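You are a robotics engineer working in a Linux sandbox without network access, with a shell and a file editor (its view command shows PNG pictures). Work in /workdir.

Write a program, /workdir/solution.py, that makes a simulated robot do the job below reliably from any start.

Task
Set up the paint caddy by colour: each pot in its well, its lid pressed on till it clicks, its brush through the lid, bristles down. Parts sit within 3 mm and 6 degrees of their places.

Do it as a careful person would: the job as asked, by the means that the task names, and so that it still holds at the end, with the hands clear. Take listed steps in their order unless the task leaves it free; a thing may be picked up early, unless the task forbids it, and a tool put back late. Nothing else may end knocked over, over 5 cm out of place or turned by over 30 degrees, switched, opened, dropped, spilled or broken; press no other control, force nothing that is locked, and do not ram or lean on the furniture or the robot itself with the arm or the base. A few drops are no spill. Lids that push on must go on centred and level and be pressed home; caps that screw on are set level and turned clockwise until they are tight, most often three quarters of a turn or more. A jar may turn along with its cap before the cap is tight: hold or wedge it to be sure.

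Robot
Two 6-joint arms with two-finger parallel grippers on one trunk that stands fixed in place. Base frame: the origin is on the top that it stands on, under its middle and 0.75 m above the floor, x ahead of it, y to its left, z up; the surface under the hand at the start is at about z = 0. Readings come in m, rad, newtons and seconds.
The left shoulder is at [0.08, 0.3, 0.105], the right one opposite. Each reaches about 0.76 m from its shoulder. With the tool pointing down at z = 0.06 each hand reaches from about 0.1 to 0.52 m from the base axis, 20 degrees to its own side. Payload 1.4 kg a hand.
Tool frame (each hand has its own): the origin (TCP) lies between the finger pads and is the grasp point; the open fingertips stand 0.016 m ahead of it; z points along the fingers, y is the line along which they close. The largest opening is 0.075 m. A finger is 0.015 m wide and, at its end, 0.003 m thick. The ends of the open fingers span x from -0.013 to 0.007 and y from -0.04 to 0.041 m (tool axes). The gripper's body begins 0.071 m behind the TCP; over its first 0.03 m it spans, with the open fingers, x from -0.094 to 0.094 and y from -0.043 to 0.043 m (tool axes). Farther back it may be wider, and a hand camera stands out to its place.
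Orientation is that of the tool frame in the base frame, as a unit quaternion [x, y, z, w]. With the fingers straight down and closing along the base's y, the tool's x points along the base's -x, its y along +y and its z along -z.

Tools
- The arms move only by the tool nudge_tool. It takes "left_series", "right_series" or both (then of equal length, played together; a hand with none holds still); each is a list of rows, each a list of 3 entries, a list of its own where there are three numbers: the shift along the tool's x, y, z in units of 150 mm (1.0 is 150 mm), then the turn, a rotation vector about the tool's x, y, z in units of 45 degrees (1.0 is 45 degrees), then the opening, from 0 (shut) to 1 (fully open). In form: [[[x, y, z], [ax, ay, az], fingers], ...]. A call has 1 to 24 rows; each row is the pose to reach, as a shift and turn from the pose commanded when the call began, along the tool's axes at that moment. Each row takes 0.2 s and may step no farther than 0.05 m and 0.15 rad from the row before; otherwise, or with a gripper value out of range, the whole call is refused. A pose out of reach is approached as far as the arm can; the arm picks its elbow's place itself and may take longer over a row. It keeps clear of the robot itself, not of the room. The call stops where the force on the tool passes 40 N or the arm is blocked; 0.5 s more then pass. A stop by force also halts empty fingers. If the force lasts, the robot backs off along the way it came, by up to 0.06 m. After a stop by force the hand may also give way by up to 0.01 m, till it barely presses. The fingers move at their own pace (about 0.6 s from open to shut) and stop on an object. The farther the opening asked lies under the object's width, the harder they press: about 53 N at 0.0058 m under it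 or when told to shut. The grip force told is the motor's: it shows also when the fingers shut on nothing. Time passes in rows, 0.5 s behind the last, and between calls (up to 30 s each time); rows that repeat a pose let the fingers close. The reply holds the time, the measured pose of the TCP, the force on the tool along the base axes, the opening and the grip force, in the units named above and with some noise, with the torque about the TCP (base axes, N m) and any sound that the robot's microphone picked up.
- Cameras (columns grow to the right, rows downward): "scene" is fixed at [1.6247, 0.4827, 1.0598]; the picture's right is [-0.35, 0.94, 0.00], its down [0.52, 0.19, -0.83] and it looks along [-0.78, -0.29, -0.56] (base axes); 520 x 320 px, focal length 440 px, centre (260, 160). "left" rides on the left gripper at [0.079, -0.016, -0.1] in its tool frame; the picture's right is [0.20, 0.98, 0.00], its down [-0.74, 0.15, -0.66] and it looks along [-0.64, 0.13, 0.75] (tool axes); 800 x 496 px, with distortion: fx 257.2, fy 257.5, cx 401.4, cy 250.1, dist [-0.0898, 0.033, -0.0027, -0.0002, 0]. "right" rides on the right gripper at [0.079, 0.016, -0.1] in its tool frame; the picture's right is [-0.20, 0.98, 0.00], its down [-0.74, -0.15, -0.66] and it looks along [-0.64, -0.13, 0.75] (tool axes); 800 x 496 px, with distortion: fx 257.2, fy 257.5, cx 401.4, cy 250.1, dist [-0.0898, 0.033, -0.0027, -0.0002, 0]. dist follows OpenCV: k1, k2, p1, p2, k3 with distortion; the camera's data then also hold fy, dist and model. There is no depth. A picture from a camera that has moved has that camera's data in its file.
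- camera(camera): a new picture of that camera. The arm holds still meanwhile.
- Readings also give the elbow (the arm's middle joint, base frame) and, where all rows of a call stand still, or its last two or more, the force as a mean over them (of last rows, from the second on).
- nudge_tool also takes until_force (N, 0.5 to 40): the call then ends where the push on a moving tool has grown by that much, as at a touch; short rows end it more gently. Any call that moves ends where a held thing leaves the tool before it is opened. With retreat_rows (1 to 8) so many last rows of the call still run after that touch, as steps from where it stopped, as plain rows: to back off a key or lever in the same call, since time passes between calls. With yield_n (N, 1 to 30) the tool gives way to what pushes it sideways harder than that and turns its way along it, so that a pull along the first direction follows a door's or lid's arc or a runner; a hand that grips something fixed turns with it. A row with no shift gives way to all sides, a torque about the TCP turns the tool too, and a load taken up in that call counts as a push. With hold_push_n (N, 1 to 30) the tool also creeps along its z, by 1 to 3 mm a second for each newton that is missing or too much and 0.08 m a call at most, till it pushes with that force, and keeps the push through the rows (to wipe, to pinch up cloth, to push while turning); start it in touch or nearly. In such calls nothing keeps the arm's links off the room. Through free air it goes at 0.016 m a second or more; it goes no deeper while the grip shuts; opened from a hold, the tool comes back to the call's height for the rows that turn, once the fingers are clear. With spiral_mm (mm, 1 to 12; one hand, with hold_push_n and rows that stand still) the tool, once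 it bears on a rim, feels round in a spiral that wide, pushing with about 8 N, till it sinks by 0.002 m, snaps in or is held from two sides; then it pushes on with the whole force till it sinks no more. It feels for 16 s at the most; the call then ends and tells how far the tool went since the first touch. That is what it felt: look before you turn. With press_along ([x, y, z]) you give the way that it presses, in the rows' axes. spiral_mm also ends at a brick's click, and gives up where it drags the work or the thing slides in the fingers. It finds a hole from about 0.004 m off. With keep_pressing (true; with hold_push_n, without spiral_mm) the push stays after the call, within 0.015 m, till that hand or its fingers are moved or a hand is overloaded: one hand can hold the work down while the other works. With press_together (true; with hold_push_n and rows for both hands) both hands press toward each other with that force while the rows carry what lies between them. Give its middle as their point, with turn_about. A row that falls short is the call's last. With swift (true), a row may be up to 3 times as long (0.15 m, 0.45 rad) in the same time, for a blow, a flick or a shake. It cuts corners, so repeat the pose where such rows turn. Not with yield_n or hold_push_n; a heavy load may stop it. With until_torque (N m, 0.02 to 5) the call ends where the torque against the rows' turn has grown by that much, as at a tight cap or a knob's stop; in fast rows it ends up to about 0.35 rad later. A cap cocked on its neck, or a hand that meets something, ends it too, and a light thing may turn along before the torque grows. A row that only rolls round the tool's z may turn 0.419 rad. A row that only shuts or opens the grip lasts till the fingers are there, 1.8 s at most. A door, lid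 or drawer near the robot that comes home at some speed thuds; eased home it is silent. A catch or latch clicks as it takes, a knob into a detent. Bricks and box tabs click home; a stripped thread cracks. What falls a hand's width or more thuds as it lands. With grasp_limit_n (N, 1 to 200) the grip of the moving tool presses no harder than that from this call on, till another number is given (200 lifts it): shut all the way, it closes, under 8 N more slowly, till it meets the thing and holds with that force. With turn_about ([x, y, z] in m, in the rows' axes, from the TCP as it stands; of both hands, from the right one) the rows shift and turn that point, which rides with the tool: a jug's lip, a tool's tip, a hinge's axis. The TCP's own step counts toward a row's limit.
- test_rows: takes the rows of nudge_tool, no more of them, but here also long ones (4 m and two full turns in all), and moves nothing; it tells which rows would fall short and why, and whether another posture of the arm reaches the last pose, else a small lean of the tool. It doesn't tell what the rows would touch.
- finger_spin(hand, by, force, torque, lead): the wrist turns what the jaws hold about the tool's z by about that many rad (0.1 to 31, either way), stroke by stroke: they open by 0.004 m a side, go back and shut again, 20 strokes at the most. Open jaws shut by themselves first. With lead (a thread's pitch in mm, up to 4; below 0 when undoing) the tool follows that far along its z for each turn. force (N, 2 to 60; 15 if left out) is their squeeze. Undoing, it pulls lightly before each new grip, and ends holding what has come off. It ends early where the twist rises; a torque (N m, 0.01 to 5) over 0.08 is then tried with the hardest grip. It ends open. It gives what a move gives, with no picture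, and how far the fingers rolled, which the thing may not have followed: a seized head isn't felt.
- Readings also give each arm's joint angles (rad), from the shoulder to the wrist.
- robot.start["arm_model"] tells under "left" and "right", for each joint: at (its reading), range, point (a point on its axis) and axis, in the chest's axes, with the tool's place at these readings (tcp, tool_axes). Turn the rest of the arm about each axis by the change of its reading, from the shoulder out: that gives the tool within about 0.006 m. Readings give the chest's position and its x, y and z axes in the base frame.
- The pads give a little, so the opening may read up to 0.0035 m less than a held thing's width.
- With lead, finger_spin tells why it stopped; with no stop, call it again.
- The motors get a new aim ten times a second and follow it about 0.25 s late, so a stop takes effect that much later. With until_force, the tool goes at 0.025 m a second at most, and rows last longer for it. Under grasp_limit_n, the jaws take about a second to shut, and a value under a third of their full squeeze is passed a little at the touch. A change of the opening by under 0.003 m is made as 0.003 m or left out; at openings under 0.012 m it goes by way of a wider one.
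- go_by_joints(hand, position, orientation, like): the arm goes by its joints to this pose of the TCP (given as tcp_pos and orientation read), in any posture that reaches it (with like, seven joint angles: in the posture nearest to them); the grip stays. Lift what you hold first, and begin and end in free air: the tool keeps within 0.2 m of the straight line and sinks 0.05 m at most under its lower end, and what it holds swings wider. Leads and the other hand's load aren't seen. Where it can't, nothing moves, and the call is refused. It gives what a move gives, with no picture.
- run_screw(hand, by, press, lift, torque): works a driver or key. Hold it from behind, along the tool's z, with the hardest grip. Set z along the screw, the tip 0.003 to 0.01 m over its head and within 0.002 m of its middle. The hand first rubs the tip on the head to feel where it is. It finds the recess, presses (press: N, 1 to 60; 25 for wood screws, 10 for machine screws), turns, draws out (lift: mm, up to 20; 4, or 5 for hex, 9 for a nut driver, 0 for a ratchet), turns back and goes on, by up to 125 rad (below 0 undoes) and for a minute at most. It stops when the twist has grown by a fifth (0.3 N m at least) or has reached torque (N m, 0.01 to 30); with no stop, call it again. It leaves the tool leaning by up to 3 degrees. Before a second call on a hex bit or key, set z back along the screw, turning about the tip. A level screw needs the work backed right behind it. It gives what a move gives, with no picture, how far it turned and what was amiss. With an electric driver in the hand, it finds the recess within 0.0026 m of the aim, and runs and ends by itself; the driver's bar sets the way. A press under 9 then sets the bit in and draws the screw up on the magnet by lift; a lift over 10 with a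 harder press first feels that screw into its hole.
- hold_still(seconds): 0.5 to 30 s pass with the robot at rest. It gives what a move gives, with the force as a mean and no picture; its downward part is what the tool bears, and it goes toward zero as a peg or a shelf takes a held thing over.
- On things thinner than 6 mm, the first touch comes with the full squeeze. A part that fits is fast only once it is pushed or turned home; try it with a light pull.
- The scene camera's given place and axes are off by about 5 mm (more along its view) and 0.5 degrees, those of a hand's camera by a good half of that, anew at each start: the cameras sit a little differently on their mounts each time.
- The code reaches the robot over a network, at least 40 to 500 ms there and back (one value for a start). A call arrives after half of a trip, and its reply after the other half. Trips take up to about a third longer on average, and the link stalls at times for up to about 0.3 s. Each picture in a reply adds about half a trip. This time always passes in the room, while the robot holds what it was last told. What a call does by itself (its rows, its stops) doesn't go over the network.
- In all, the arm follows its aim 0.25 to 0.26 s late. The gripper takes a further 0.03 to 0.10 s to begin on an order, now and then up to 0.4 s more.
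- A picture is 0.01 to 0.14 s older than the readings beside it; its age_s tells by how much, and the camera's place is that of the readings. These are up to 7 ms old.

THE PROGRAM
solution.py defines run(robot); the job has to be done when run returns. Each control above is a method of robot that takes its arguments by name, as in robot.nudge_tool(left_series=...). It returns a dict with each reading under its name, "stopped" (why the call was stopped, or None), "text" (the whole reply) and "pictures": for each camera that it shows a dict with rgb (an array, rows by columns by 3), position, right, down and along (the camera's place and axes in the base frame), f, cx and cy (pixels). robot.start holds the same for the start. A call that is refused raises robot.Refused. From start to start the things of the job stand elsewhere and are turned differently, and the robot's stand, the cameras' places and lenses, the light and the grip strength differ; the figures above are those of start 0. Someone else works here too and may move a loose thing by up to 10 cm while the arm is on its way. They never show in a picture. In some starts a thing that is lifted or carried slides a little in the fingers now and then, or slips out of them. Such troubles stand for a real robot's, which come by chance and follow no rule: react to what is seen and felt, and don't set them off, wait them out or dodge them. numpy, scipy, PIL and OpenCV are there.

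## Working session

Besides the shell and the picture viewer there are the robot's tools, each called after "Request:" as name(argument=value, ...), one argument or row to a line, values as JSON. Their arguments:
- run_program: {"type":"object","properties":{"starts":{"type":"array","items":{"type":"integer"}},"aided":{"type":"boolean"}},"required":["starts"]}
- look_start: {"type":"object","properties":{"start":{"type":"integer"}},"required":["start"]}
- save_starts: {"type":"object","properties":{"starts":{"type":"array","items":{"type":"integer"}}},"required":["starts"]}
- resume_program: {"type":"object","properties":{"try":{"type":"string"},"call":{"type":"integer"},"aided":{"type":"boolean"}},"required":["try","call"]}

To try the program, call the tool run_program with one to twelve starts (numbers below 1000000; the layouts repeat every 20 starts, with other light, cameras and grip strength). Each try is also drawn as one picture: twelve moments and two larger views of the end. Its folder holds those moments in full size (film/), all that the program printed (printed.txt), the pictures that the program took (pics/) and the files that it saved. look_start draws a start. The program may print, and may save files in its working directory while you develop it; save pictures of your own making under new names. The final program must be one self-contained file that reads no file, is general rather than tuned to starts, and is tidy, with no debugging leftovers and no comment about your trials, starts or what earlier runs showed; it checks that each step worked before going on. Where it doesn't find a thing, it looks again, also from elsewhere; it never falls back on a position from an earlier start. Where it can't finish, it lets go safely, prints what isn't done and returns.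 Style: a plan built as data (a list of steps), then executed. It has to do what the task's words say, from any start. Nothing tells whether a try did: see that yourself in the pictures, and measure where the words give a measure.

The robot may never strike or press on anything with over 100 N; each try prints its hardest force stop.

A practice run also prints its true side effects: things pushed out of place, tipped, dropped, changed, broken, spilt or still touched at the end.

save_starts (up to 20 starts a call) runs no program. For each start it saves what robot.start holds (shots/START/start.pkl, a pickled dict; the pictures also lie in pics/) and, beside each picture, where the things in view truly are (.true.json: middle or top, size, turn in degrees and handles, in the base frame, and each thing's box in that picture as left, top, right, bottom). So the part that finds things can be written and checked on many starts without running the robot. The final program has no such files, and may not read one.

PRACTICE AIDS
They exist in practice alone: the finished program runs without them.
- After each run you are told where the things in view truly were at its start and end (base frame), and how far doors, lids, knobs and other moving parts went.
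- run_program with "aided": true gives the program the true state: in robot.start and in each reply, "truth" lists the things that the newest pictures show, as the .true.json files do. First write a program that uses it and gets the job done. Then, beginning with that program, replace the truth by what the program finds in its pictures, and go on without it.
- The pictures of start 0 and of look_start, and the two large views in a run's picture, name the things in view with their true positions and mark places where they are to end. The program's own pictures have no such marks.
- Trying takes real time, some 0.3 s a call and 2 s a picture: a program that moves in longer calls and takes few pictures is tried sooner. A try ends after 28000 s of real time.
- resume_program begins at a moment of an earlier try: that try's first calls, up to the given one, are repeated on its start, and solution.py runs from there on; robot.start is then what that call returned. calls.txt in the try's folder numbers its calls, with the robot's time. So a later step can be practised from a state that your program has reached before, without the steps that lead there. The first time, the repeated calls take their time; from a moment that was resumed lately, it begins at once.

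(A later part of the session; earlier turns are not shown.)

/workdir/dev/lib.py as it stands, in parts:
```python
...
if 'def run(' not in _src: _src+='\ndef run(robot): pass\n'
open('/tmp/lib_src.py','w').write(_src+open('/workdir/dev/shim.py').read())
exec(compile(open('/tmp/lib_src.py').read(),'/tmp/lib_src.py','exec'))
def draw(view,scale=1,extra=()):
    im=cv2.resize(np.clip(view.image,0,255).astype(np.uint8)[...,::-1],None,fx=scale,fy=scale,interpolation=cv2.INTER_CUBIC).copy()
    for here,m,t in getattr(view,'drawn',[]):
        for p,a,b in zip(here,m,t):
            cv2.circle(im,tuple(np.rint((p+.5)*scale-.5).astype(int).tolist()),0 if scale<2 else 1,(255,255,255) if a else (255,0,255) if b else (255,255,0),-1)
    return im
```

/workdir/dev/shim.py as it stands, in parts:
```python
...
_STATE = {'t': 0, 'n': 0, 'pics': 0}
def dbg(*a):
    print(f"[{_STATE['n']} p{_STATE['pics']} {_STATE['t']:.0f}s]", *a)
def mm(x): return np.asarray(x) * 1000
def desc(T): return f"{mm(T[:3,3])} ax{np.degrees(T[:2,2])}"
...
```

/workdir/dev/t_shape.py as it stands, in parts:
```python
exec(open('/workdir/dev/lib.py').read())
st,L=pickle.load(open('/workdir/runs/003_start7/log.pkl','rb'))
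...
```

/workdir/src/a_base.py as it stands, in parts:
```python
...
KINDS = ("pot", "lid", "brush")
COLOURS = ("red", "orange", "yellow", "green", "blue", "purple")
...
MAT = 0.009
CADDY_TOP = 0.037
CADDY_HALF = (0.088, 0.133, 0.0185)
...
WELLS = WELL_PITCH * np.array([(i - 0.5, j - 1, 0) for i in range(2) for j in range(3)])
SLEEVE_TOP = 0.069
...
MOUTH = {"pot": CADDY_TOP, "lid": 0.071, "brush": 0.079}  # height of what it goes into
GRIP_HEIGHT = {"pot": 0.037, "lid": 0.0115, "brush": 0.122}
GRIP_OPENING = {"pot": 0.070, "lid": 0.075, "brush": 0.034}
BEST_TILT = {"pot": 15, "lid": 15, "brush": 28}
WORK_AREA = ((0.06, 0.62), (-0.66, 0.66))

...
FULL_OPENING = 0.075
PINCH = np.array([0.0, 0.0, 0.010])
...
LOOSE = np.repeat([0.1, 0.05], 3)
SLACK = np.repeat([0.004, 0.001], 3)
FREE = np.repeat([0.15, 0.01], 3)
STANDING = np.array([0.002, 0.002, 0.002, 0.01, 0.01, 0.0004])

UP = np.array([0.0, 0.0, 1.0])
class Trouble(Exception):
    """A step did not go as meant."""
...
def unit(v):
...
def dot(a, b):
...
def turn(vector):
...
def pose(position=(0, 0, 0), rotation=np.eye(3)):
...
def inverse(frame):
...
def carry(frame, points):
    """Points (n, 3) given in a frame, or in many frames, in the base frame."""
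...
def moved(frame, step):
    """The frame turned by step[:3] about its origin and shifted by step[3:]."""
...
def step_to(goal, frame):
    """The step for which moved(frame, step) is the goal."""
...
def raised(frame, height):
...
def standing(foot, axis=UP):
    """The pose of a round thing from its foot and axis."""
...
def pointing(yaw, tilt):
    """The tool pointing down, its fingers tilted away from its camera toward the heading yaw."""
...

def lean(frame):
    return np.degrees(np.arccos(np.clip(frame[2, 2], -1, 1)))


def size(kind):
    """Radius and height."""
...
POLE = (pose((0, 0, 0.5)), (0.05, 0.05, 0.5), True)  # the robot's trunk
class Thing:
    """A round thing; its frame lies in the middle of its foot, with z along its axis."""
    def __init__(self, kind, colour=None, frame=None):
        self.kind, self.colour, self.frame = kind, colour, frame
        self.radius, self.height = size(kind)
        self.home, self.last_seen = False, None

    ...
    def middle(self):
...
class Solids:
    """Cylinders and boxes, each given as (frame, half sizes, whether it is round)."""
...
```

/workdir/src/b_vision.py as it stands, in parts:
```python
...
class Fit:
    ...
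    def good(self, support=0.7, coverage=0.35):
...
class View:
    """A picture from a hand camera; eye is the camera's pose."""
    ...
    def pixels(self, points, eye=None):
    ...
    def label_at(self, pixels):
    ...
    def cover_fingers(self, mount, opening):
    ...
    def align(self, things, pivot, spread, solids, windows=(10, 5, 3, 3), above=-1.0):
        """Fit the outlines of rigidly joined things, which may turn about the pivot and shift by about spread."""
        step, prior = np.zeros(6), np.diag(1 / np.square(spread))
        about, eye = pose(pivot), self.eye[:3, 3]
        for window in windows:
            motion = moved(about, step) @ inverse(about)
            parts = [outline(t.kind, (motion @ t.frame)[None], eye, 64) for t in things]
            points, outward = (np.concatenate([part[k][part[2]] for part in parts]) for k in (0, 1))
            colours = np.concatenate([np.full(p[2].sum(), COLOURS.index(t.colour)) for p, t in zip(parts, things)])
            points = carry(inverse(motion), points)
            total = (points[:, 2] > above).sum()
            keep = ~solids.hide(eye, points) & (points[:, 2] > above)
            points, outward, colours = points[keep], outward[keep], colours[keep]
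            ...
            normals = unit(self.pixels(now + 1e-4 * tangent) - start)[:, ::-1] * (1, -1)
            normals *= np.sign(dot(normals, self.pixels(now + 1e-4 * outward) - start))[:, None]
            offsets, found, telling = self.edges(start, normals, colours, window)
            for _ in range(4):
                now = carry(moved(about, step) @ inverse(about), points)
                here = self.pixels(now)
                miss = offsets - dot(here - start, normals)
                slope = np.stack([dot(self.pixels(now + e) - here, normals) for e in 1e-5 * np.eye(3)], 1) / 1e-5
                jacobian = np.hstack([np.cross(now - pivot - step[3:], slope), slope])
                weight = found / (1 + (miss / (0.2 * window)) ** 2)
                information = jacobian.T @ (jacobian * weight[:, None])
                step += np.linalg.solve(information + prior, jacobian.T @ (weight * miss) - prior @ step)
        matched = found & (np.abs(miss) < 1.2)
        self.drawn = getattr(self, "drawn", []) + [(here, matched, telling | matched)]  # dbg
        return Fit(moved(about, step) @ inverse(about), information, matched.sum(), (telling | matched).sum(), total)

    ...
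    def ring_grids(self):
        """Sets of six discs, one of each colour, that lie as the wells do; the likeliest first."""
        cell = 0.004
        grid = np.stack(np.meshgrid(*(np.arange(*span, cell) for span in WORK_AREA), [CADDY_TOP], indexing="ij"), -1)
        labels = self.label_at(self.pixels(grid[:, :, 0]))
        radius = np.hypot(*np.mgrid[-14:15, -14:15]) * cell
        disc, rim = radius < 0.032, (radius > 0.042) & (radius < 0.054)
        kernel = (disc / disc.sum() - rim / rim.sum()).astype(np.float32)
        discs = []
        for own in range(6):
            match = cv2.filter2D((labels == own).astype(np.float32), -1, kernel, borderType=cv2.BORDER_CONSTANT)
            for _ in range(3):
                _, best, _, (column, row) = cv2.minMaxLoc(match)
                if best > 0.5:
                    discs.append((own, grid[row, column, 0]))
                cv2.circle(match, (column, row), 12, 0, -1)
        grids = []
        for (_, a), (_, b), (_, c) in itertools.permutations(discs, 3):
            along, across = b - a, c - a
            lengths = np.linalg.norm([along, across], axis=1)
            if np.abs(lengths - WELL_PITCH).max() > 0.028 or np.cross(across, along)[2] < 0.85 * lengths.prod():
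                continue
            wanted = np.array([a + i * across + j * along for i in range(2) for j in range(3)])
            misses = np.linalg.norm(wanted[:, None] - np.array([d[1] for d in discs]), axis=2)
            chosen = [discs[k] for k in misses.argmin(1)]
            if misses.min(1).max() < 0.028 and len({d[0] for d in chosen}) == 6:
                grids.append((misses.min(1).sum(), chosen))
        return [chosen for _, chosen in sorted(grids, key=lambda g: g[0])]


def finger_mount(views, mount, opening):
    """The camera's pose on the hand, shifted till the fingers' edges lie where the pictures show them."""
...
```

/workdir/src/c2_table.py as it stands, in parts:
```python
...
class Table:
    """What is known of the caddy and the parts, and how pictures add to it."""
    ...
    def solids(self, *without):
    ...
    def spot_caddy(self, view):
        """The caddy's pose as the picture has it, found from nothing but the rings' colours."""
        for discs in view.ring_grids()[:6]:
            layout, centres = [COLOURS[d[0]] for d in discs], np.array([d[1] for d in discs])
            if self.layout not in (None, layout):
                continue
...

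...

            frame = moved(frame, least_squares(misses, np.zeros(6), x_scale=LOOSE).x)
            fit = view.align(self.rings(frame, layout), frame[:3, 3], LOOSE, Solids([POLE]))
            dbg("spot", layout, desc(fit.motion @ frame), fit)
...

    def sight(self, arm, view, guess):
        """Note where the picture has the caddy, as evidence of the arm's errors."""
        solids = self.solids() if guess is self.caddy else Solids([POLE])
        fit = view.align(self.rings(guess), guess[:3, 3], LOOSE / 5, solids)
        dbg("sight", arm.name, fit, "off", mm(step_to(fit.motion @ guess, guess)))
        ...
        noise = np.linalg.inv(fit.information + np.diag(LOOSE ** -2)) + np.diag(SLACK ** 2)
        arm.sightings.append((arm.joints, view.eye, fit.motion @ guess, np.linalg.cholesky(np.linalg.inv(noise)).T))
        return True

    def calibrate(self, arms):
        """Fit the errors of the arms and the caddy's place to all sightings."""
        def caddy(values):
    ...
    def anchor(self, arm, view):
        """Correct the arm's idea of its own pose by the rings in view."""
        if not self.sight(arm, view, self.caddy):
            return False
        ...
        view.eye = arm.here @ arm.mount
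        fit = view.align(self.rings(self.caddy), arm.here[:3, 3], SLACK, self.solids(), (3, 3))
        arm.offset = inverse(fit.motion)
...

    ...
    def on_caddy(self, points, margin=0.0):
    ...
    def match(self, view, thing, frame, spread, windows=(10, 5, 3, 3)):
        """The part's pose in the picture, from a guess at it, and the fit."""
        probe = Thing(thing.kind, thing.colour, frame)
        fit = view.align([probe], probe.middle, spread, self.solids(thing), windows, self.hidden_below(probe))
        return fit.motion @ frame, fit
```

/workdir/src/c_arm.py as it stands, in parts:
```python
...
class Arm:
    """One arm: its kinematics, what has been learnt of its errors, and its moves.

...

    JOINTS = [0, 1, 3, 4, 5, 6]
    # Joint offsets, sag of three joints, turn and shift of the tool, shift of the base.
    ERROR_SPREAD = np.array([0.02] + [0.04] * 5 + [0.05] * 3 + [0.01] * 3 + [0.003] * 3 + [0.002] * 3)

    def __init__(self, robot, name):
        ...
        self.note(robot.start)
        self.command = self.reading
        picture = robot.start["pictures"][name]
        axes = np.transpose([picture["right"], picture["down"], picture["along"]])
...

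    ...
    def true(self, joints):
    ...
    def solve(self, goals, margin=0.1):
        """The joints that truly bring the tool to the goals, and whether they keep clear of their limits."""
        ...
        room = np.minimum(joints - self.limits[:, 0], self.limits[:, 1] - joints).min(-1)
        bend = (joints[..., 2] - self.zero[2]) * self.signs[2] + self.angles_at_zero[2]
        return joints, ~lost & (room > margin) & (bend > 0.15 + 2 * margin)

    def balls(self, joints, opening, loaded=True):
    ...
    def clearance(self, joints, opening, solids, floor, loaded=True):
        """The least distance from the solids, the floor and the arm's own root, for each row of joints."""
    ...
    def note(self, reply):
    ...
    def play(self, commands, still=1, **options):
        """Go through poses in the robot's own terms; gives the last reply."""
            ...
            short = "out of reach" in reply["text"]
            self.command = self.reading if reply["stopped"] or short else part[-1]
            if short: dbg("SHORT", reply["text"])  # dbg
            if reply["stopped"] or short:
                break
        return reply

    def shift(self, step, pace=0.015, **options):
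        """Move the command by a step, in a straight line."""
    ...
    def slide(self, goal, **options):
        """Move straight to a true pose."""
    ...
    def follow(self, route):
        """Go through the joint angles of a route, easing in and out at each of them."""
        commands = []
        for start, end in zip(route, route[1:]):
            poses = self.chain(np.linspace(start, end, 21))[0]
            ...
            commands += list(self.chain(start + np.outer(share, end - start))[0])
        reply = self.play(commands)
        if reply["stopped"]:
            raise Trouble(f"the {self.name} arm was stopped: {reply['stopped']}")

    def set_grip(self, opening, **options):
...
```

View /workdir/v.png

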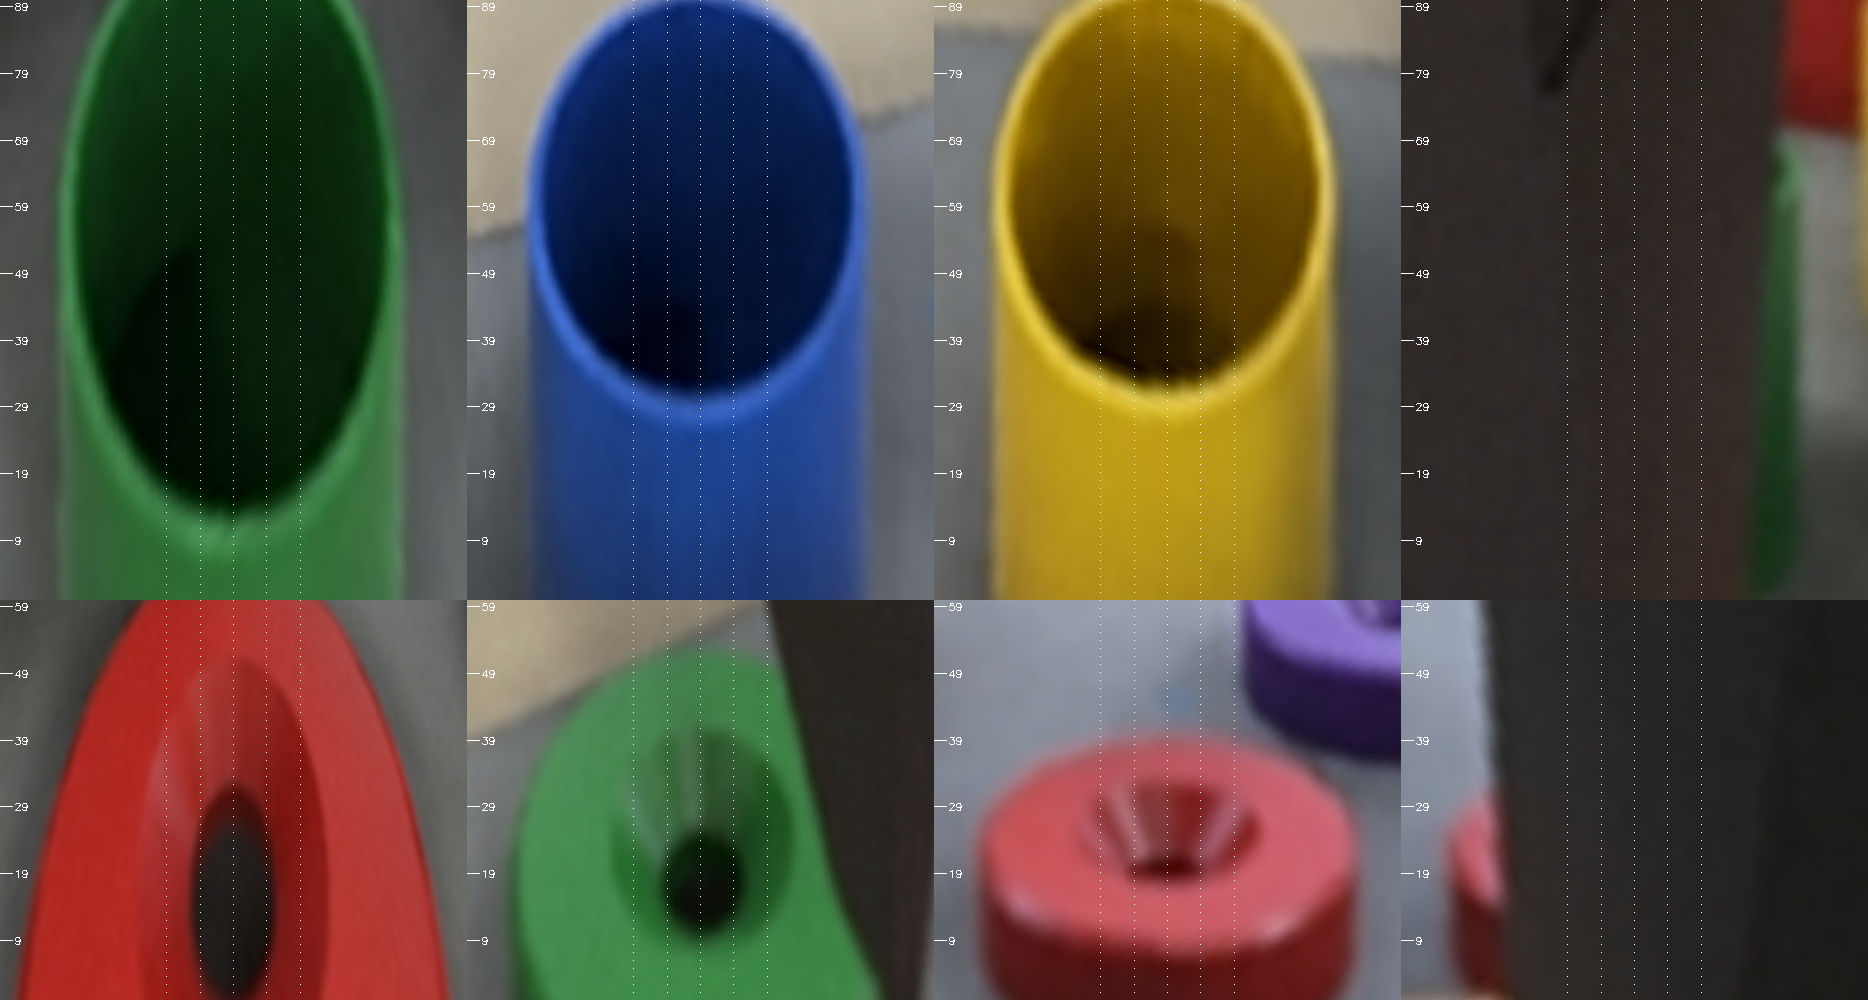

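```bash
cd /workdir; python3 - <<'E'
s=open('src/a_base.py').read()
s=s.replace('''STANDING = np.array([0.002, 0.002, 0.002, 0.01, 0.01, 0.0004])''','''STANDING = np.array([0.002, 0.002, 0.002, 0.01, 0.01, 0.001])
PINCHED = np.array([0.01, 0.1, 0.01, 0.003, 0.001, 0.003])''')
s=s.replace('''WORK_AREA =''','''LIFT = 0.075
WORK_AREA =''')
s=s.replace('''def lean(frame):''','''def backed(tool, distance):
    """The tool drawn back as straight up as it can go without moving across its fingers."""
    across = tool[..., :3, 1]
    return pose(unit(UP - across * across[..., 2:]) * np.asarray(distance)[..., None]) @ tool


def grip_on(kind, yaw, tilt):
    """The tool's pose in the frame of a part that it grips."""
    return pose(UP * GRIP_HEIGHT[kind], pointing(yaw, tilt)) @ pose(-PINCH)


def spots(cell, height):
    """A grid over the work area."""
    return np.stack(np.meshgrid(*(np.arange(*span, cell) for span in WORK_AREA), [height], indexing="ij"), -1)[:, :, 0]


def distance(a, b):
    return np.linalg.norm(a - b, axis=-1)


def lean(frame):''')
s=s.replace("np.clip(frame[2, 2], -1, 1)","np.clip(frame[..., 2, 2], -1, 1)")
open('src/a_base.py','w').write(s)

s=open('src/b_vision.py').read()
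s=s.replace('''        """Fit the outlines of rigidly joined things, which may turn about the pivot and shift by about spread."""
        step, prior = np.zeros(6), np.diag(1 / np.square(spread))
        about, eye = pose(pivot), self.eye[:3, 3]
''','''        """Fit the outlines of rigidly joined things, which may turn and shift by about spread in the frame pivot."""
        axes = np.kron(np.eye(2), pivot[:3, :3])
        step, prior = np.zeros(6), axes @ np.diag(spread ** -2.0) @ axes.T
        about, eye = pose(pivot[:3, 3]), self.eye[:3, 3]
''').replace("now - pivot - step[3:]","now - pivot[:3, 3] - step[3:]")
s=s.replace('''        grid = np.stack(np.meshgrid(*(np.arange(*span, cell) for span in WORK_AREA), [CADDY_TOP], indexing="ij"), -1)
        labels = self.label_at(self.pixels(grid[:, :, 0]))
''','''        grid = spots(cell, CADDY_TOP)
        labels = self.label_at(self.pixels(grid))
''').replace("grid[row, column, 0]","grid[row, column]")
s=s.replace('''        self.drawn = getattr(self, "drawn", []) + [(here, matched, telling | matched)]  # dbg
''','''        self.drawn = getattr(self, "drawn", []) + [(here, matched, telling | matched)]  # dbg
''')
open('src/b_vision.py','w').write(s)

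s=open('src/c2_table.py').read()
s=s.replace("frame[:3, 3], LOOSE, Solids","frame, LOOSE, Solids").replace("guess[:3, 3], LOOSE / 5","guess, LOOSE / 5").replace("arm.here[:3, 3], SLACK","arm.here, SLACK")
s=s.replace("[probe], probe.middle, spread","[probe], pose(probe.middle), spread")
s+='''
    def locate(self, view, thing, guess):
        """Like match, but a part that seems to stand upright on the mat is taken to."""
        frame, fit = self.match(view, thing, guess, FREE)
        if lean(frame) < 25 and frame[2, 3] < MAT + 0.02:
            foot = np.r_[Thing(thing.kind, frame=frame).middle[:2], MAT]
            upright, check = self.match(view, thing, pose(foot), STANDING, (6, 3, 3))
            if check.good() and (lean(frame) < 6 or check.matched >= 0.95 * fit.matched):
                return upright, check
        return frame, fit

    def search(self, views, thing):
        """The pose of a part that may stand anywhere beside the caddy, or None."""
        feet = spots(0.004, MAT).reshape(-1, 3)
        feet = feet[~self.on_caddy(feet, thing.radius - 0.006)]
        probes = [(0, 0, 0.11)] if thing.kind == "brush" else [(x, 0, thing.height / 2) for x in (-0.012, 0.012)]
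        own = COLOURS.index(thing.colour)
        likely = np.array([(v.label_at(v.pixels(feet[:, None] + probes)) == own).any(1) for v in views])
        views = [view for view, hits in zip(views, likely) if hits.any()]
        frames = pose(feet[likely.any(0)])
        above = SLEEVE_TOP + 0.004 if thing.kind == "brush" else -1.0
        if not views:
            return None
        votes = np.array([view.votes(thing.kind, thing.colour, frames, above) for view in views])
        score = votes.sum(0)
        for _ in range(3):
            best = score.argmax()
            foot = frames[best, :3, 3]
            worth = [votes[k, best] / distance(view.eye[:3, 3], foot) for k, view in enumerate(views)]
            if votes[:, best].max() > 0.25:
                frame, fit = self.locate(views[np.argmax(worth)], thing, frames[best])
                dbg("search", thing, mm(foot), votes[:, best], "->", desc(frame), fit)
                if fit.good(0.7, 0.45):
                    return frame
            score[distance(frames[:, :3, 3], foot) < 0.02] = -np.inf
        return None

    def track(self, view):
        """Measure the loose parts in view anew; gives those that were seen."""
        seen = []
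        for thing in self.parts.values():
            if thing.home or thing.carried:
                continue
            frame = None
            if thing.frame is not None:
                if distance(thing.middle, view.eye[:3, 3]) > 0.33:
                    continue
                frame, fit = self.locate(view, thing, thing.frame)
                if not fit.good():
                    frame = None
                    if fit.coverage < 0.45:
                        continue
                    dbg("doubt", thing, fit)
                    if fit.support < 0.4:
                        thing.frame = None
            if frame is None:
                frame = self.search([view], thing)
            if frame is not None:
                self.record(thing, frame)
                seen.append(thing)
        return seen

    def record(self, thing, frame):
        if thing.last_seen is not None and distance(Thing(thing.kind, frame=frame).middle, thing.last_seen) > 0.008: dbg("MOVED", thing, mm(thing.last_seen), "->", desc(frame))  # dbg
        thing.frame = frame
        thing.last_seen = thing.middle
        if thing.kind == "brush" and lean(frame) < 6 and not self.on_caddy(thing.middle):
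            self.sleeves[thing.colour] = Thing("sleeve", frame=pose((*thing.middle[:2], MAT)))

    def measure_load(self, arm, view):
        """Measure how the held part sits in the fingers; gives whether that worked."""
        thing, pinch = arm.held, arm.here @ pose(PINCH)
        thing.frame = arm.here @ arm.in_hand
        for again in (False, True):
            if again:
                slips = np.array([(0, a, 0, x, 0, z) for a in np.arange(-0.9, 0.91, 0.06)
                                  for x in np.arange(-12, 13, 3) / 1000 for z in np.arange(-12, 25, 3) / 1000])
                frames = pinch @ moved(np.eye(4), slips) @ inverse(pinch) @ thing.frame
                thing.frame = frames[view.votes(thing.kind, thing.colour, frames).argmax()]
            fit = view.align([thing], pinch, PINCHED, Solids([POLE]))
            dbg("load", thing, fit, "slip", mm(step_to(inverse(pinch) @ fit.motion @ thing.frame @ inverse(arm.in_hand) @ pose(PINCH), np.eye(4))))
            if fit.good(0.7, 0.25):
                thing.frame = fit.motion @ thing.frame
                arm.in_hand = inverse(arm.here) @ thing.frame
                return True
        thing.frame = arm.here @ arm.in_hand
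        return False
'''
open('src/c2_table.py','w').write(s)
s=open('src/a_base.py').read()
s=s.replace("self.home, self.last_seen = False, None","self.home, self.carried, self.last_seen = False, False, None")
open('src/a_base.py','w').write(s)

s=open('src/c_arm.py').read()
s=s.replace('''        self.command = self.reading
        picture''','''        self.command, self.in_step = self.reading, False
        picture''')
s=s.replace('''            self.command = self.reading if reply["stopped"] or short else part[-1]
            if short: dbg("SHORT", reply["text"])  # dbg
            if reply["stopped"] or short:
                break
''','''            self.command = part[-1]
            if reply["stopped"] or short or "hold_push_n" in options:
                self.command, self.in_step = self.reading, False
                break
''')
s=s.replace('''        commands = []
        for start, end''','''        if not self.in_step:
            orientation = Rotation.from_matrix(self.reading[:3, :3]).as_quat()
            self.command, self.in_step = self.reading, True
            self.note(self.robot.go_by_joints(hand=self.name, position=self.command[:3, 3].tolist(),
                                              orientation=orientation.tolist()))
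        commands = []
        for start, end''')
s=s.replace('''        reply = self.play(commands)
''','''        reply = self.play(commands, still=2)
''')
s+='''
    def postures(self, azimuths, radii, heights, turns, tilts):
        """The reachable ones of all such postures; angles are in degrees and count toward the other arm."""
        azimuth, radius, height, swing, tilt = np.array(list(itertools.product(azimuths, radii, heights, turns, tilts))).T
        azimuth, yaw = -self.side * np.radians([azimuth, azimuth + swing])
        places = np.c_[self.points[0, :2] + radius[:, None] * np.c_[np.cos(azimuth), np.sin(azimuth)], height]
        joints, reachable = self.solve(pose(places, pointing(yaw, np.radians(tilt))))
        return joints[reachable]

    def sees(self, joints, points):
        """Which of the points lie in the clear part of the picture, for each row of joints."""
        local = carry(inverse(self.true(joints) @ self.mount), points)
        x, y = local[..., 0] / local[..., 2], local[..., 1] / local[..., 2]
        ahead = (local[..., 2] > 0) & (np.linalg.norm(local, axis=-1) < 0.48)
        return ahead & (np.abs(x) < 1.1) & (y > -0.8) & (y < -0.15)

    def rate(self, tools, lift, opening, solids):
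        """The cost of working at each of the tool poses, coming from and leaving to lift above it."""
        joints, reachable = self.solve(backed(tools[..., None, :, :], np.linspace(0, lift, 4)))
        reachable = reachable.all(-1)
        costs, joints = np.full(reachable.shape, np.inf), joints[reachable]
        if len(joints):
            room = self.clearance(joints.reshape(-1, 6), opening, solids, MAT - 0.012, False).reshape(-1, 4).min(1)
            wrist = joints[:, 0, 4:] - self.limits[4:].mean(1)
            end = np.minimum(joints - self.limits[:, 0], self.limits[:, 1] - joints).min((1, 2))
            bend = self.bend(joints).min(1)
            strain = dot(wrist, wrist * (2.0, 0.4)) + 0.05 / end + 0.3 / bend ** 2
            costs[reachable] = np.where(room > 0.004, 0.04 / np.clip(room, 0.004, 0.02) + strain, np.inf)
        return costs

    def route(self, goal, solids, floor):
        """Joint angles to go through on a clear way to the goal."""
        def room(joints):
            return self.clearance(joints, max(self.opening, self.grip), solids, floor)

        def clear(a, b):
            length = distance(*self.true(np.array([a, b]))[:, :3, 3]) + 0.1 * np.abs(b - a).max()
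            joints = np.linspace(a, b, int(length / 0.014) + 3)
            from_ends = distance(self.true(joints)[:, None, :3, 3], self.true(ends)[:, :3, 3])
            return (room(joints) > np.minimum((at_ends + 0.15 * from_ends).min(1), 0.018)).all()

        ends = np.array([self.joints, goal])
        at_ends = np.minimum(room(ends), 0.018) - 0.003
        if clear(*ends):
            return ends
        random = np.random.default_rng(0)
        for scatter in (0.15, 0.3, 0.5):
            vias = ends[0] + np.outer(random.uniform(-0.2, 1.2, 500).clip(0, 1), ends[1] - ends[0])
            vias += scatter * random.normal(size=vias.shape) * (0.7, 1, 1, 1, 0.5, 0.5)
            vias = vias[((vias > self.limits[:, 0] + 0.1) & (vias < self.limits[:, 1] - 0.1)).all(1)]
            vias = vias[self.bend(vias) > 0.35]
            nodes = np.vstack([ends, vias[room(vias) > 0.022][:90]])
            costs = distance(nodes[:, None] * self.TRAVEL, nodes * self.TRAVEL) + 0.05
            checked = set()
            for _ in range(250):
                lengths, onward = dijkstra(costs, indices=1, return_predecessors=True)
                if np.isinf(lengths[0]):
                    break
                path = [0]
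                while path[-1] != 1:
                    path.append(onward[path[-1]])
                for a, b in zip(path, path[1:]):
                    if (a, b) not in checked and not clear(nodes[a], nodes[b]):
                        costs[a, b] = costs[b, a] = 0
                        break
                    checked.add((a, b))
                else:
                    return nodes[path]
        raise Trouble(f"no clear way for the {self.name} arm")
'''
s=s.replace('''        bend = (joints[..., 2] - self.zero[2]) * self.signs[2] + self.angles_at_zero[2]
        return joints, ~lost & (room > margin) & (bend > 0.15 + 2 * margin)
''','''        return joints, ~lost & (room > margin) & (self.bend(joints) > 0.15 + 2 * margin)

    def bend(self, joints):
        """How far the elbow is from straight."""
        return (joints[..., 2] - self.zero[2]) * self.signs[2] + self.angles_at_zero[2]
''')
s=s.replace('''    # Joint offsets,''','''    TRAVEL = np.array([0.4, 0.35, 0.25, 0.2, 0.2, 0.1])  # metres that a radian of each joint counts for
    # Joint offsets,''')
open('src/c_arm.py','w').write(s)
E
cat > src/d_job.py <<'E'

# ---------------------------------------------------------------- the job

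class Job:
    YAWS = np.radians(np.arange(-180, 180, 7.5))
    TILTS = np.radians(np.arange(5, 46, 5))

    def __init__(self, robot):
        self.robot, self.table = robot, Table()
        self.arms = [Arm(robot, name) for name in ("left", "right")]
        self.surveyed, self.mat, self.working = False, None, None

    # Getting about and looking.

    def go(self, arm, joints):
        floor = MAT + size("pot" if self.surveyed else "brush")[1]
        arm.offset = np.eye(4)
        route = arm.route(joints, self.table.solids(arm.held), floor - 0.005)
        dbg("go", arm.name, len(route), mm(arm.true(route)[:, :3, 3]).round().tolist())
        arm.follow(route)

    def park(self, arm):
        self.go(arm, arm.postures([-25], [0.27], [0.21], [0], [22])[0])

    def travel(self, arm, joints):
        """Go there, with the other arm out of the way."""
        if self.working not in (None, arm):
            self.park(self.working)
        self.working = arm
        self.go(arm, joints)

    def travel_to(self, arm, tool):
        arm.offset = np.eye(4)
        joints, reachable = arm.solve(tool, margin=0.03)
        if not reachable:
            raise Trouble(f"the {arm.name} arm can't reach")
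        self.travel(arm, joints)

    def picture(self, arm):
        arm.offset = np.eye(4)
        return View(self.robot.camera(camera=arm.name)["pictures"][arm.name], arm.here @ arm.mount)

    def look(self, arm):
        """Take a picture and learn from it; gives it and the parts that it showed."""
        view = self.picture(arm)
        view.cover_fingers(arm.mount, arm.opening + 0.002 * bool(arm.held))
        seen = [arm.held] if arm.held and self.table.measure_load(arm, view) else []
        self.table.anchor(arm, view)
        seen += self.table.track(view)
        dbg(keep(view))
        return view, seen

    def lookout(self, arms, points, used=()):
        """The arm and the posture that show the most of the points, unlike the postures used so far."""
        choices = []
        for arm in arms:
            joints = arm.postures(range(-60, 101, 16), np.arange(0.14, 0.5, 0.05), [0.21], (-40, 0, 40), (14, 24, 34))
            joints = joints[arm.clearance(joints, FULL_OPENING, self.table.solids(arm.held), 0.16) > 0.02]
            near = distance(arm.true(joints)[:, None, :3, 3], points)
            worth = (arm.sees(joints, points) * (1 - near)).sum(1)
            for old in used:
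                worth *= np.minimum(distance(joints, old) / 1.2, 1)
            choices.append((worth.max(), arm, joints[worth.argmax()]))
        return max(choices, key=lambda choice: choice[0])[1:]

    def survey(self):
        """Look the table over, calibrate both arms on the caddy, and find the parts."""
        table, shots = self.table, []

        def shoot(arm, joints):
            self.travel(arm, joints)
            shots.append((arm, arm.joints, self.picture(arm)))
            return shots[-1]

        def sight(arm, joints, view, trusting):
            view.eye = arm.true(joints) @ arm.mount
            view.cover_fingers(arm.mount, FULL_OPENING)
            guess = table.caddy if trusting else table.spot_caddy(view)
            if guess is not None and table.sight(arm, joints, view, guess):
                table.caddy = guess if table.caddy is None else table.caddy
                table.calibrate([a for a in self.arms if a.sightings])

        for arm in self.arms:
            heading = np.arctan2(-arm.here[1, 0], -arm.here[0, 0])
            arm.slide(pose((*arm.here[:2, 3], 0.21), pointing(heading, np.radians(26))), pace=0.02)
        for arm in self.arms:
            unseen = spots(0.03, MAT).reshape(-1, 3)
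            unseen = unseen[(unseen[:, 1] * arm.side > -0.1) & (np.abs(distance(unseen, arm.points[0]) - 0.33) < 0.25)]
            tour = []
            for _ in range(4):
                tour.append(self.lookout([arm], unseen)[1])
                unseen = unseen[~arm.sees(tour[-1], unseen)]
            own = [shoot(arm, joints) for joints in sorted(tour, key=lambda joints: joints[0] * arm.side)]
            arm.mount = finger_mount([shot[2] for shot in own], arm.mount, FULL_OPENING)
            dbg("mount", mm(arm.mount[:3, 3]))
            for shot in own:
                sight(*shot, trusting=False)
        for arm in self.arms[::-1]:
            used = [shot[1] for shot in shots if shot[0] is arm]
            for count in range(7):
                if count >= 2 and len(arm.sightings) >= 3:
                    break
                wells = carry(pose((0.35, 0, CADDY_TOP)) if table.caddy is None else table.caddy, WELLS)
                used.append(self.lookout([arm], wells, used)[1])
                sight(*shoot(arm, used[-1]), trusting=bool(arm.sightings))
        if not all(arm.sightings for arm in self.arms):
            raise Trouble("the caddy wasn't found")
        for arm, joints, view in shots:
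            if not any(joints is sighting[0] for sighting in arm.sightings):
                sight(arm, joints, view, trusting=True)
        for arm, joints, view in shots:
            view.eye = arm.true(joints) @ arm.mount
        dbg("caddy", desc(table.caddy), table.layout, [mm(a.errors) for a in self.arms])
        for thing in table.parts.values():
            frame = table.search([shot[2] for shot in shots], thing)
            if frame is not None:
                table.record(thing, frame)
        dbg([keep(shot[2]) for shot in shots])
        for thing in table.parts.values():
            self.find(thing)
        self.surveyed = True
        feet = [t.frame[:2, 3] for t in table.parts.values() if t.frame is not None and lean(t.frame) < 6]
        corners = carry(table.caddy, np.array([(x, y, 0) for x in (-1, 1) for y in (-1, 1)]) * CADDY_HALF)
        self.mat = cv2.convexHull(np.float32(feet + list(corners[:, :2])))

    def find(self, thing):
        """Look for a part whose place isn't known, from ever new places; gives whether it is known now."""
        used = []
        for reach in (0.12, 0.12, 0.2, 0.2, 0.35, 0.35):
            if thing.frame is not None:
                break
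            kin = [t.last_seen for t in self.table.parts.values() if t.kind == thing.kind and t.last_seen is not None]
            around = np.mean(kin or [self.table.caddy[:3, 3]], axis=0) if thing.last_seen is None else thing.last_seen
            points = spots(0.03, MAT).reshape(-1, 3)
            arm, joints = self.lookout(self.arms, points[distance(points[:, :2], around[:2]) < reach], used)
            used.append(joints)
            dbg("find", thing)
            self.travel(arm, joints)
            self.look(arm)
        return thing.frame is not None

    # Choosing how.

    def rate_grips(self, arm, thing, frame, lift):
        """The least cost for each tilt of gripping the part at this frame, and the yaw that gives it."""
        tools = frame @ grip_on(thing.kind, self.YAWS[None], self.TILTS[:, None])
        costs = arm.rate(tools, lift, GRIP_OPENING[thing.kind], self.table.solids(thing))
        return costs.min(1) + ((np.degrees(self.TILTS) - BEST_TILT[thing.kind]) / 18) ** 2, self.YAWS[costs.argmin(1)]

    def choose(self, thing):
        """The arm and grip for the part's next move, and where to; by way of the mat if no arm can do it all."""
        seat = self.table.seat(thing)
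        picks = {arm: self.rate_grips(arm, thing, thing.frame, LIFT) for arm in self.arms}
        puts = {arm: self.rate_grips(arm, thing, pose(seat), hover(thing, seat))[0] for arm in self.arms}
        choices = []

        def offer(arm, foot, costs, extra):
            total = picks[arm][0] + costs + extra
            k = total.argmin()
            choices.append((total[k], arm, grip_on(thing.kind, picks[arm][1][k], self.TILTS[k]), foot, k))

        for arm in self.arms:
            offer(arm, seat, puts[arm], 0)
        if min(choice[0] for choice in choices) > 22 and thing.kind != "brush":
            for first, second in itertools.product(self.arms, repeat=2):
                if np.isfinite(picks[first][0].min() + puts[second].min()):
                    for foot in self.free_spots(thing, first, second):
                        there = {arm: self.rate_grips(arm, thing, pose(foot), LIFT)[0] for arm in {first, second}}
                        offer(first, foot, there[first], (there[second] + puts[second]).min())
        cost, arm, grip, foot, k = min(choices, key=lambda choice: choice[0])
        dbg("choose", thing, desc(thing.frame), arm.name, "cost %.1f" % cost, "tilt", np.degrees(self.TILTS[k]).round(), "yaw", np.degrees(picks[arm][1][k]).round(), "relay" if foot is not seat else "", mm(foot))
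        if np.isinf(cost):
            raise Trouble("no arm can move it from where it is")
        return arm, grip, foot

    def free_spots(self, thing, *arms):
        """A few free places on the mat, the nearest to the arms first."""
        feet = spots(0.015, MAT).reshape(-1, 3)
        feet = feet[[cv2.pointPolygonTest(self.mat, (x, y), True) > 0 for x, y, _ in feet.tolist()]]
        feet = feet[self.table.solids().distance(feet + 0.01 * UP) > thing.radius + 0.016]
        reach = np.max([np.abs(distance(feet, arm.points[0]) - 0.33) for arm in arms], axis=0)
        chosen = []
        for foot in feet[reach.argsort()]:
            if len(chosen) < 10 and all(distance(foot, other) > 0.035 for other in chosen):
                chosen.append(foot)
        return chosen

    # Handling.

    def pick(self, arm, thing, grip):
        planned = thing.frame
        arm.grip = GRIP_OPENING[thing.kind]
        self.travel_to(arm, backed(planned @ grip, LIFT))
        for height in (thing.height - GRIP_HEIGHT[thing.kind] + 0.014, 0.0):
            if thing not in self.look(arm)[1]:
                thing.frame = None
                raise Trouble("it isn't where it was")
            tool = thing.frame @ grip
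            change = step_to(tool, planned @ grip)
            dbg("pick", thing, desc(thing.frame), "change", mm(change), "hand off", mm(step_to(arm.here, tool)))
            room = arm.clearance(arm.solve(tool[None])[0], arm.grip, self.table.solids(thing), 0.0)[0]
            if np.linalg.norm(change[3:]) > 0.015 or np.linalg.norm(change[:3]) > 0.15 or room < 0.002:
                raise Trouble("things have moved")
            if arm.slide(backed(tool, height), **({} if height else {"until_force": 12}))["stopped"]:
                raise Trouble("the fingers met something")
        miss = step_to(tool, arm.here)[3:]
        dbg("at grip", mm(step_to(arm.here, tool)))
        if np.linalg.norm(miss) > 0.0025:
            arm.slide(pose(miss) @ arm.here)
            dbg("at grip", mm(step_to(arm.here, tool)))
        in_hand = inverse(arm.here) @ thing.frame
        arm.set_grip(0.0)
        axis = unit(in_hand[:3, 2] * (1, 0, 1))
        held_at = carry(in_hand, UP[None] * GRIP_HEIGHT[thing.kind])[0] * (1, 0, 1)
        arm.in_hand = standing(held_at - axis * GRIP_HEIGHT[thing.kind], axis)
        arm.held, thing.carried = thing, True
        self.check_grip(arm)
        arm.slide(backed(arm.here, LIFT))
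        self.check_grip(arm)

    def check_grip(self, arm):
        dbg("gap", mm(arm.opening))
        if not -0.006 < arm.opening - 2 * arm.held.radius < 0.003:
            raise Trouble("it isn't in the fingers")

    def steer(self, arm, foot, **options):
        """Bring the foot of the held part to a point, without turning it."""
        reply = arm.slide(pose(foot - (arm.here @ arm.in_hand)[:3, 3]) @ arm.here, **options)
        dbg("steer", desc(pose(-foot) @ arm.here @ arm.in_hand), arm.force)
        self.check_grip(arm)
        return reply

    def line_up(self, arm, foot):
        """Bring the held part upright and just above where it goes in."""
        thing = arm.held
        lift = hover(thing, foot)
        for _ in range(3):
            frames = pose(foot, turn(np.outer(self.YAWS, UP)))
            costs = arm.rate(frames @ inverse(arm.in_hand), lift, GRIP_OPENING[thing.kind], self.table.solids(thing))
            if np.isinf(costs.min()):
                raise Trouble("it can't be put there as it is held")
            frame, before = frames[costs.argmin()], arm.in_hand
            self.travel_to(arm, raised(frame, lift) @ inverse(before))
            self.check_grip(arm)
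            measured = thing in self.look(arm)[1]
            change = step_to(arm.in_hand, before)
            if measured and np.linalg.norm(change[:3]) < 0.1 and np.linalg.norm(change[3:]) < 0.012:
                break
        depth = mouth(thing, foot) - foot[2]
        dbg("hover", desc(pose(-foot) @ arm.here @ arm.in_hand))
        arm.slide(raised(frame, depth + 0.012) @ inverse(arm.in_hand))
        dbg("low", desc(pose(-foot) @ arm.here @ arm.in_hand))
        self.look(arm)
        dbg("low", desc(pose(-foot) @ arm.here @ arm.in_hand))
        arm.slide(raised(frame, depth + 0.008) @ inverse(arm.in_hand))
        for height in (0.006, 0.005, 0.004, 0.003):
            miss = (arm.here @ arm.in_hand)[:2, 3] - foot[:2]
            dbg("miss", mm(miss))
            if np.linalg.norm(miss) < 0.0008:
                break
            self.steer(arm, foot + UP * (depth + height))

    def put(self, arm, foot):
        thing = arm.held
        self.line_up(arm, foot)
        self.steer(arm, foot - UP * 0.015, until_force=10)
        if thing.kind == "lid" and foot[2] > MAT:
            down = arm.here[2, :3] * -1
            reply = arm.play([arm.command], still=9, hold_push_n=28, press_along=down.tolist())
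            dbg("pressed", desc(pose(-foot) @ arm.here @ arm.in_hand), arm.force)
            self.look(arm)
            arm.shift(np.r_[0, 0, 0, 0, 0, 0.015])
            dbg("eased", desc(pose(-foot) @ arm.here @ arm.in_hand), arm.force)
        thing.frame = arm.here @ arm.in_hand
        self.let_go(arm)
        view, _ = self.look(arm)
        frame, fit = self.table.match(view, thing, pose(foot), FREE)
        dbg("placed", thing, desc(pose(-foot) @ frame), fit)
        thing.frame = pose(foot)

    def let_go(self, arm):
        thing, arm.held = arm.held, None
        arm.set_grip(GRIP_OPENING[thing.kind])
        arm.slide(backed(arm.here, 0.06))

    def set_up(self, kind, colour):
        thing = self.table.parts[kind, colour]
        for _ in range(4):
            if thing.home or not self.find(thing):
                return
            try:
                arm, grip, foot = self.choose(thing)
                self.pick(arm, thing, grip)
                self.put(arm, foot)
                thing.carried, thing.home = False, foot[2] > MAT
                thing.last_seen = thing.middle
            except Trouble as trouble:
                dbg("TROUBLE", thing, trouble)
                if self.working.held:
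                    raise
                self.working.slide(backed(self.working.here, 0.03))


def mouth(thing, foot):
    return MOUTH[thing.kind] if foot[2] > MAT else MAT


def hover(thing, foot):
    """How far above its place a part is brought before it is lowered."""
    return 0.105 - foot[2] if thing.kind != "lid" else max(0.11 - foot[2], 0.045)


ONLY = None  # dbg


def run(robot):
    job = Job(robot)
    job.survey()
    plan = [(kind, colour) for kind in KINDS for colour in COLOURS]
    if ONLY: plan = [p for p in plan if p[1] in ONLY]  # dbg
    for kind, colour in plan:
        job.set_up(kind, colour)
    job.park(job.working)
E
python3 - <<'E'
s=open('/workdir/src/c2_table.py').read()
s=s.replace("def sight(self, arm, view, guess)","def sight(self, arm, joints, view, guess)").replace("(arm.joints, view.eye, fit","(joints, view.eye, fit").replace("self.sight(arm, view, self.caddy)","self.sight(arm, arm.joints, view, self.caddy)")
open('/workdir/src/c2_table.py','w').write(s)
s=open('/workdir/dev/shim.py').read()
s=s.replace('''def dbg(*a):
''','''def dbg(*a):
    if len(a) == 1 and (a[0] is None or isinstance(a[0], list)): return
''')
s+='''
_KEPT = []
KEEP_DIR = '.'
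def draw(view, scale=1):
    im = cv2.resize(np.clip(view.image, 0, 255).astype(np.uint8)[..., ::-1], None, fx=scale, fy=scale, interpolation=cv2.INTER_CUBIC).copy()
    for here, m, t in getattr(view, 'drawn', []):
        for p, a, b in zip(here, m, t):
            cv2.circle(im, tuple(np.rint((p + .5) * scale - .5).astype(int).tolist()), 0 if scale < 2 else 1, (255, 255, 255) if a else (255, 0, 255) if b else (255, 255, 0), -1)
    return im
def keep(view):
    if KEEP_DIR != '.': cv2.imwrite(f"{KEEP_DIR}/p{view.number:03d}.png", draw(view, 2)[:700])
_vinit = View.__init__
def _vi(self, *a):
    _vinit(self, *a); self.number = _STATE['pics']
View.__init__ = _vi
'''
open('/workdir/dev/shim.py','w').write(s)
s=open('/workdir/dev/lib.py').read()
open('/workdir/dev/lib.py','w').write(s[:s.index('def draw')])
E
cat > dev/t_plan.py <<'E'
exec(open('/workdir/dev/lib.py').read())
import itertools
def layout(n):
    st=pickle.load(open(f'/workdir/shots/{n}/start.pkl','rb'))
    th={}
    for f in glob.glob(f'/workdir/shots/{n}/pics/*.true.json'):
        for t in json.load(open(f))['things']: th[(t['name'],tuple(t['centre']))]=t
    R=type('R',(),dict(start=st)); job=Job(R); T=job.table
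    by={k:[t for (nm,c),t in th.items() if k in nm] for k in KINDS}
    b=np.array([t['centre'] for t in by['brush']]); yc=(b[:,1].max()+b[:,1].min())/2
    T.caddy=pose((.39 if b[0,0]<.3 else .26,yc,CADDY_TOP)); T.layout=['purple','blue','green','yellow','orange','red']
    rng=np.random.default_rng(n)
    for k in KINDS:
        for t,c in zip(by[k],rng.permutation(COLOURS)): T.record(T.parts[k,c],pose((*t['centre'][:2],MAT)))
    feet=[t.frame[:2,3] for t in T.parts.values() if t.frame is not None]
    corners = carry(T.caddy, np.array([(x, y, 0) for x in (-1, 1) for y in (-1, 1)]) * CADDY_HALF)
    job.mat=cv2.convexHull(np.float32(feet+list(corners[:,:2]))); job.surveyed=True
    return job
if __name__=='__main__':
  for n in map(int,sys.argv[1:]):
    job=layout(n); T=job.table; print('== start',n,mm(T.caddy[:2,3]))
    for k in KINDS:
        for c in COLOURS:
            t=T.parts[k,c]
            if t.frame is None: t.frame=pose(T.seat(t)); continue
            for _ in range(3):
                t0=time.time()
                try: arm,g,foot=job.choose(t)
                except Trouble as e: print('   FAIL',t,e); t.frame=pose(T.seat(t)); break
                t.frame=pose(foot)
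                if foot[2]>MAT: break
E
time python3 dev/t_plan.py 7 0 18 | cut -c10-
```

```text
7 [390. -75.]
 choose red pot [441. 203.   9.] ax[0. 0.] left cost 8.7 tilt 25.0 yaw -30.0  [434.  13.  15.]
 choose orange pot [461. 130.   9.] ax[0. 0.] left cost 10.5 tilt 35.0 yaw -22.0  [434. -75.  15.]
 choose yellow pot [267. 183.   9.] ax[0. 0.] right cost 9.6 tilt 30.0 yaw 68.0  [ 434. -163.   15.]
 choose green pot [301. 289.   9.] ax[0. 0.] left cost 7.8 tilt 15.0 yaw 0.0  [346.  13.  15.]
 choose blue pot [373. 130.   9.] ax[0. 0.] left cost 8.6 tilt 25.0 yaw -30.0  [346. -75.  15.]
 choose purple pot [424. 314.   9.] ax[0. 0.] left cost 10.9 tilt 35.0 yaw 0.0  [ 346. -163.   15.]
 choose red lid [ 461. -365.    9.] ax[0. 0.] right cost 8.2 tilt 25.0 yaw -30.0  [434.  13.  62.]
 choose orange lid [ 461. -280.    9.] ax[0. 0.] right cost 7.5 tilt 20.0 yaw 0.0  [434. -75.  62.]
 choose blue lid [ 183. -320.    9.] ax[0. 0.] right cost 7.6 tilt 15.0 yaw -45.0  [346. -75.  62.]
 choose purple lid [ 373. -280.    9.] ax[0. 0.] right cost 7.2 tilt 15.0 yaw 0.0  [ 346. -163.   62.]
 choose red brush [250. -50.   9.] ax[0. 0.] left cost 5.9 tilt 35.0 yaw -82.0  [434.  13.  18.]
 choose orange brush [250.  50.   9.] ax[0. 0.] right cost 5.4 tilt 35.0 yaw 82.0  [434. -75.  18.]
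 choose yellow brush [250.   0.   9.] ax[0. 0.] right cost 4.9 tilt 30.0 yaw 60.0  [ 434. -163.   18.]
 choose green brush [ 250. -150.    9.] ax[0. 0.] right cost 5.7 tilt 30.0 yaw 75.0  [346.  13.  18.]
 choose blue brush [ 250. -200.    9.] ax[0. 0.] right cost 4.7 tilt 30.0 yaw 30.0  [346. -75.  18.]
 choose purple brush [ 250. -100.    9.] ax[0. 0.] right cost 4.6 tilt 30.0 yaw 45.0  [ 346. -163.   18.]
0 [390. -25.]
 choose red pot [481. 172.   9.] ax[0. 0.] left cost 8.3 tilt 20.0 yaw -15.0  [434.  63.  15.]
 choose orange pot [309. 364.   9.] ax[0. 0.] left cost 9.1 tilt 25.0 yaw 15.0  [434. -25.  15.]
 choose yellow pot [199. 204.   9.] ax[0. 0.] right cost 9.6 tilt 30.0 yaw 75.0  [ 434. -113.   15.]
 choose green pot [386. 325.   9.] ax[0. 0.] left cost 7.7 tilt 15.0 yaw 7.0  [346.  63.  15.]
 choose blue pot [357. 168.   9.] ax[0. 0.] left cost 8.1 tilt 20.0 yaw -22.0  [346. -25.  15.]
 choose purple pot [483. 292.   9.] ax[0. 0.] left cost 9.5 tilt 30.0 yaw 0.0  [ 346. -113.   15.]
 choose orange lid [ 208. -299.    9.] ax[0. 0.] right cost 7.9 tilt 20.0 yaw -30.0  [434. -25.  62.]
 choose yellow lid [ 461. -230.    9.] ax[0. 0.] right cost 7.4 tilt 20.0 yaw 7.0  [ 434. -113.   62.]
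 choose blue lid [ 373. -230.    9.] ax[0. 0.] right cost 7.4 tilt 15.0 yaw 15.0  [346. -25.  62.]
 choose purple lid [ 466. -361.    9.] ax[0. 0.] right cost 7.3 tilt 15.0 yaw -7.0  [ 346. -113.   62.]
 choose red brush [250. -50.   9.] ax[0. 0.] left cost 5.5 tilt 35.0 yaw -82.0  [434.  63.  18.]
 choose orange brush [250.   0.   9.] ax[0. 0.] right cost 5.4 tilt 35.0 yaw 60.0  [434. -25.  18.]
 choose yellow brush [250.  50.   9.] ax[0. 0.] right cost 5.0 tilt 35.0 yaw 60.0  [ 434. -113.   18.]
 choose green brush [ 250. -100.    9.] ax[0. 0.] left cost 5.1 tilt 35.0 yaw -68.0  [346.  63.  18.]
 choose blue brush [250. 100.   9.] ax[0. 0.] left cost 5.0 tilt 35.0 yaw -45.0  [346. -25.  18.]
 choose purple brush [ 250. -150.    9.] ax[0. 0.] right cost 4.7 tilt 30.0 yaw 38.0  [ 346. -113.   18.]
18 [260. 125.]
 choose red pot [ 242. -188.    9.] ax[0. 0.] left cost 10.3 tilt 30.0 yaw -38.0  [304. 213.  15.]
 choose orange pot [ 125. -157.    9.] ax[0. 0.] left cost 8.2 tilt 20.0 yaw -105.0  [304. 125.  15.]
 choose yellow pot [371. -60.   9.] ax[0. 0.] right cost 9.0 tilt 30.0 yaw 45.0  [304.  37.  15.]
 choose green pot [ 316. -174.    9.] ax[0. 0.] left cost 10.3 tilt 30.0 yaw -60.0  [216. 213.  15.]
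 choose blue pot [277. -80.   9.] ax[0. 0.] left cost 7.9 tilt 20.0 yaw -53.0  [216. 125.  15.]
 choose purple pot [189. -80.   9.] ax[0. 0.] right cost 7.6 tilt 15.0 yaw 60.0  [216.  37.  15.]
 choose red lid [189. 415.   9.] ax[0. 0.] left cost 7.1 tilt 15.0 yaw 60.0  [304. 213.  62.]
 choose yellow lid [347. 353.   9.] ax[0. 0.] left cost 7.1 tilt 15.0 yaw 7.0  [304.  37.  62.]
 choose green lid [277. 330.   9.] ax[0. 0.] left cost 7.0 tilt 15.0 yaw 7.0  [216. 213.  62.]
 choose purple lid [189. 330.   9.] ax[0. 0.] left cost 7.4 tilt 15.0 yaw 53.0  [216.  37.  62.]
 choose red brush [400. 100.   9.] ax[0. 0.] left cost 5.7 tilt 30.0 yaw -75.0  [304. 213.  18.]
 choose orange brush [400. 150.   9.] ax[0. 0.] left cost 5.6 tilt 30.0 yaw 0.0  [304. 125.  18.]
 choose yellow brush [400. 200.   9.] ax[0. 0.] left cost 5.6 tilt 30.0 yaw 0.0  [304.  37.  18.]
 choose green brush [400.   0.   9.] ax[0. 0.] left cost 6.3 tilt 35.0 yaw -82.0  [216. 213.  18.]
 choose blue brush [400.  50.   9.] ax[0. 0.] left cost 4.9 tilt 30.0 yaw -22.0  [216. 125.  18.]
 choose purple brush [400. 250.   9.] ax[0. 0.] left cost 4.7 tilt 30.0 yaw -7.0  [216.  37.  18.]
real	1m1.102s
user	0m42.756s
sys	0m20.244s
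```

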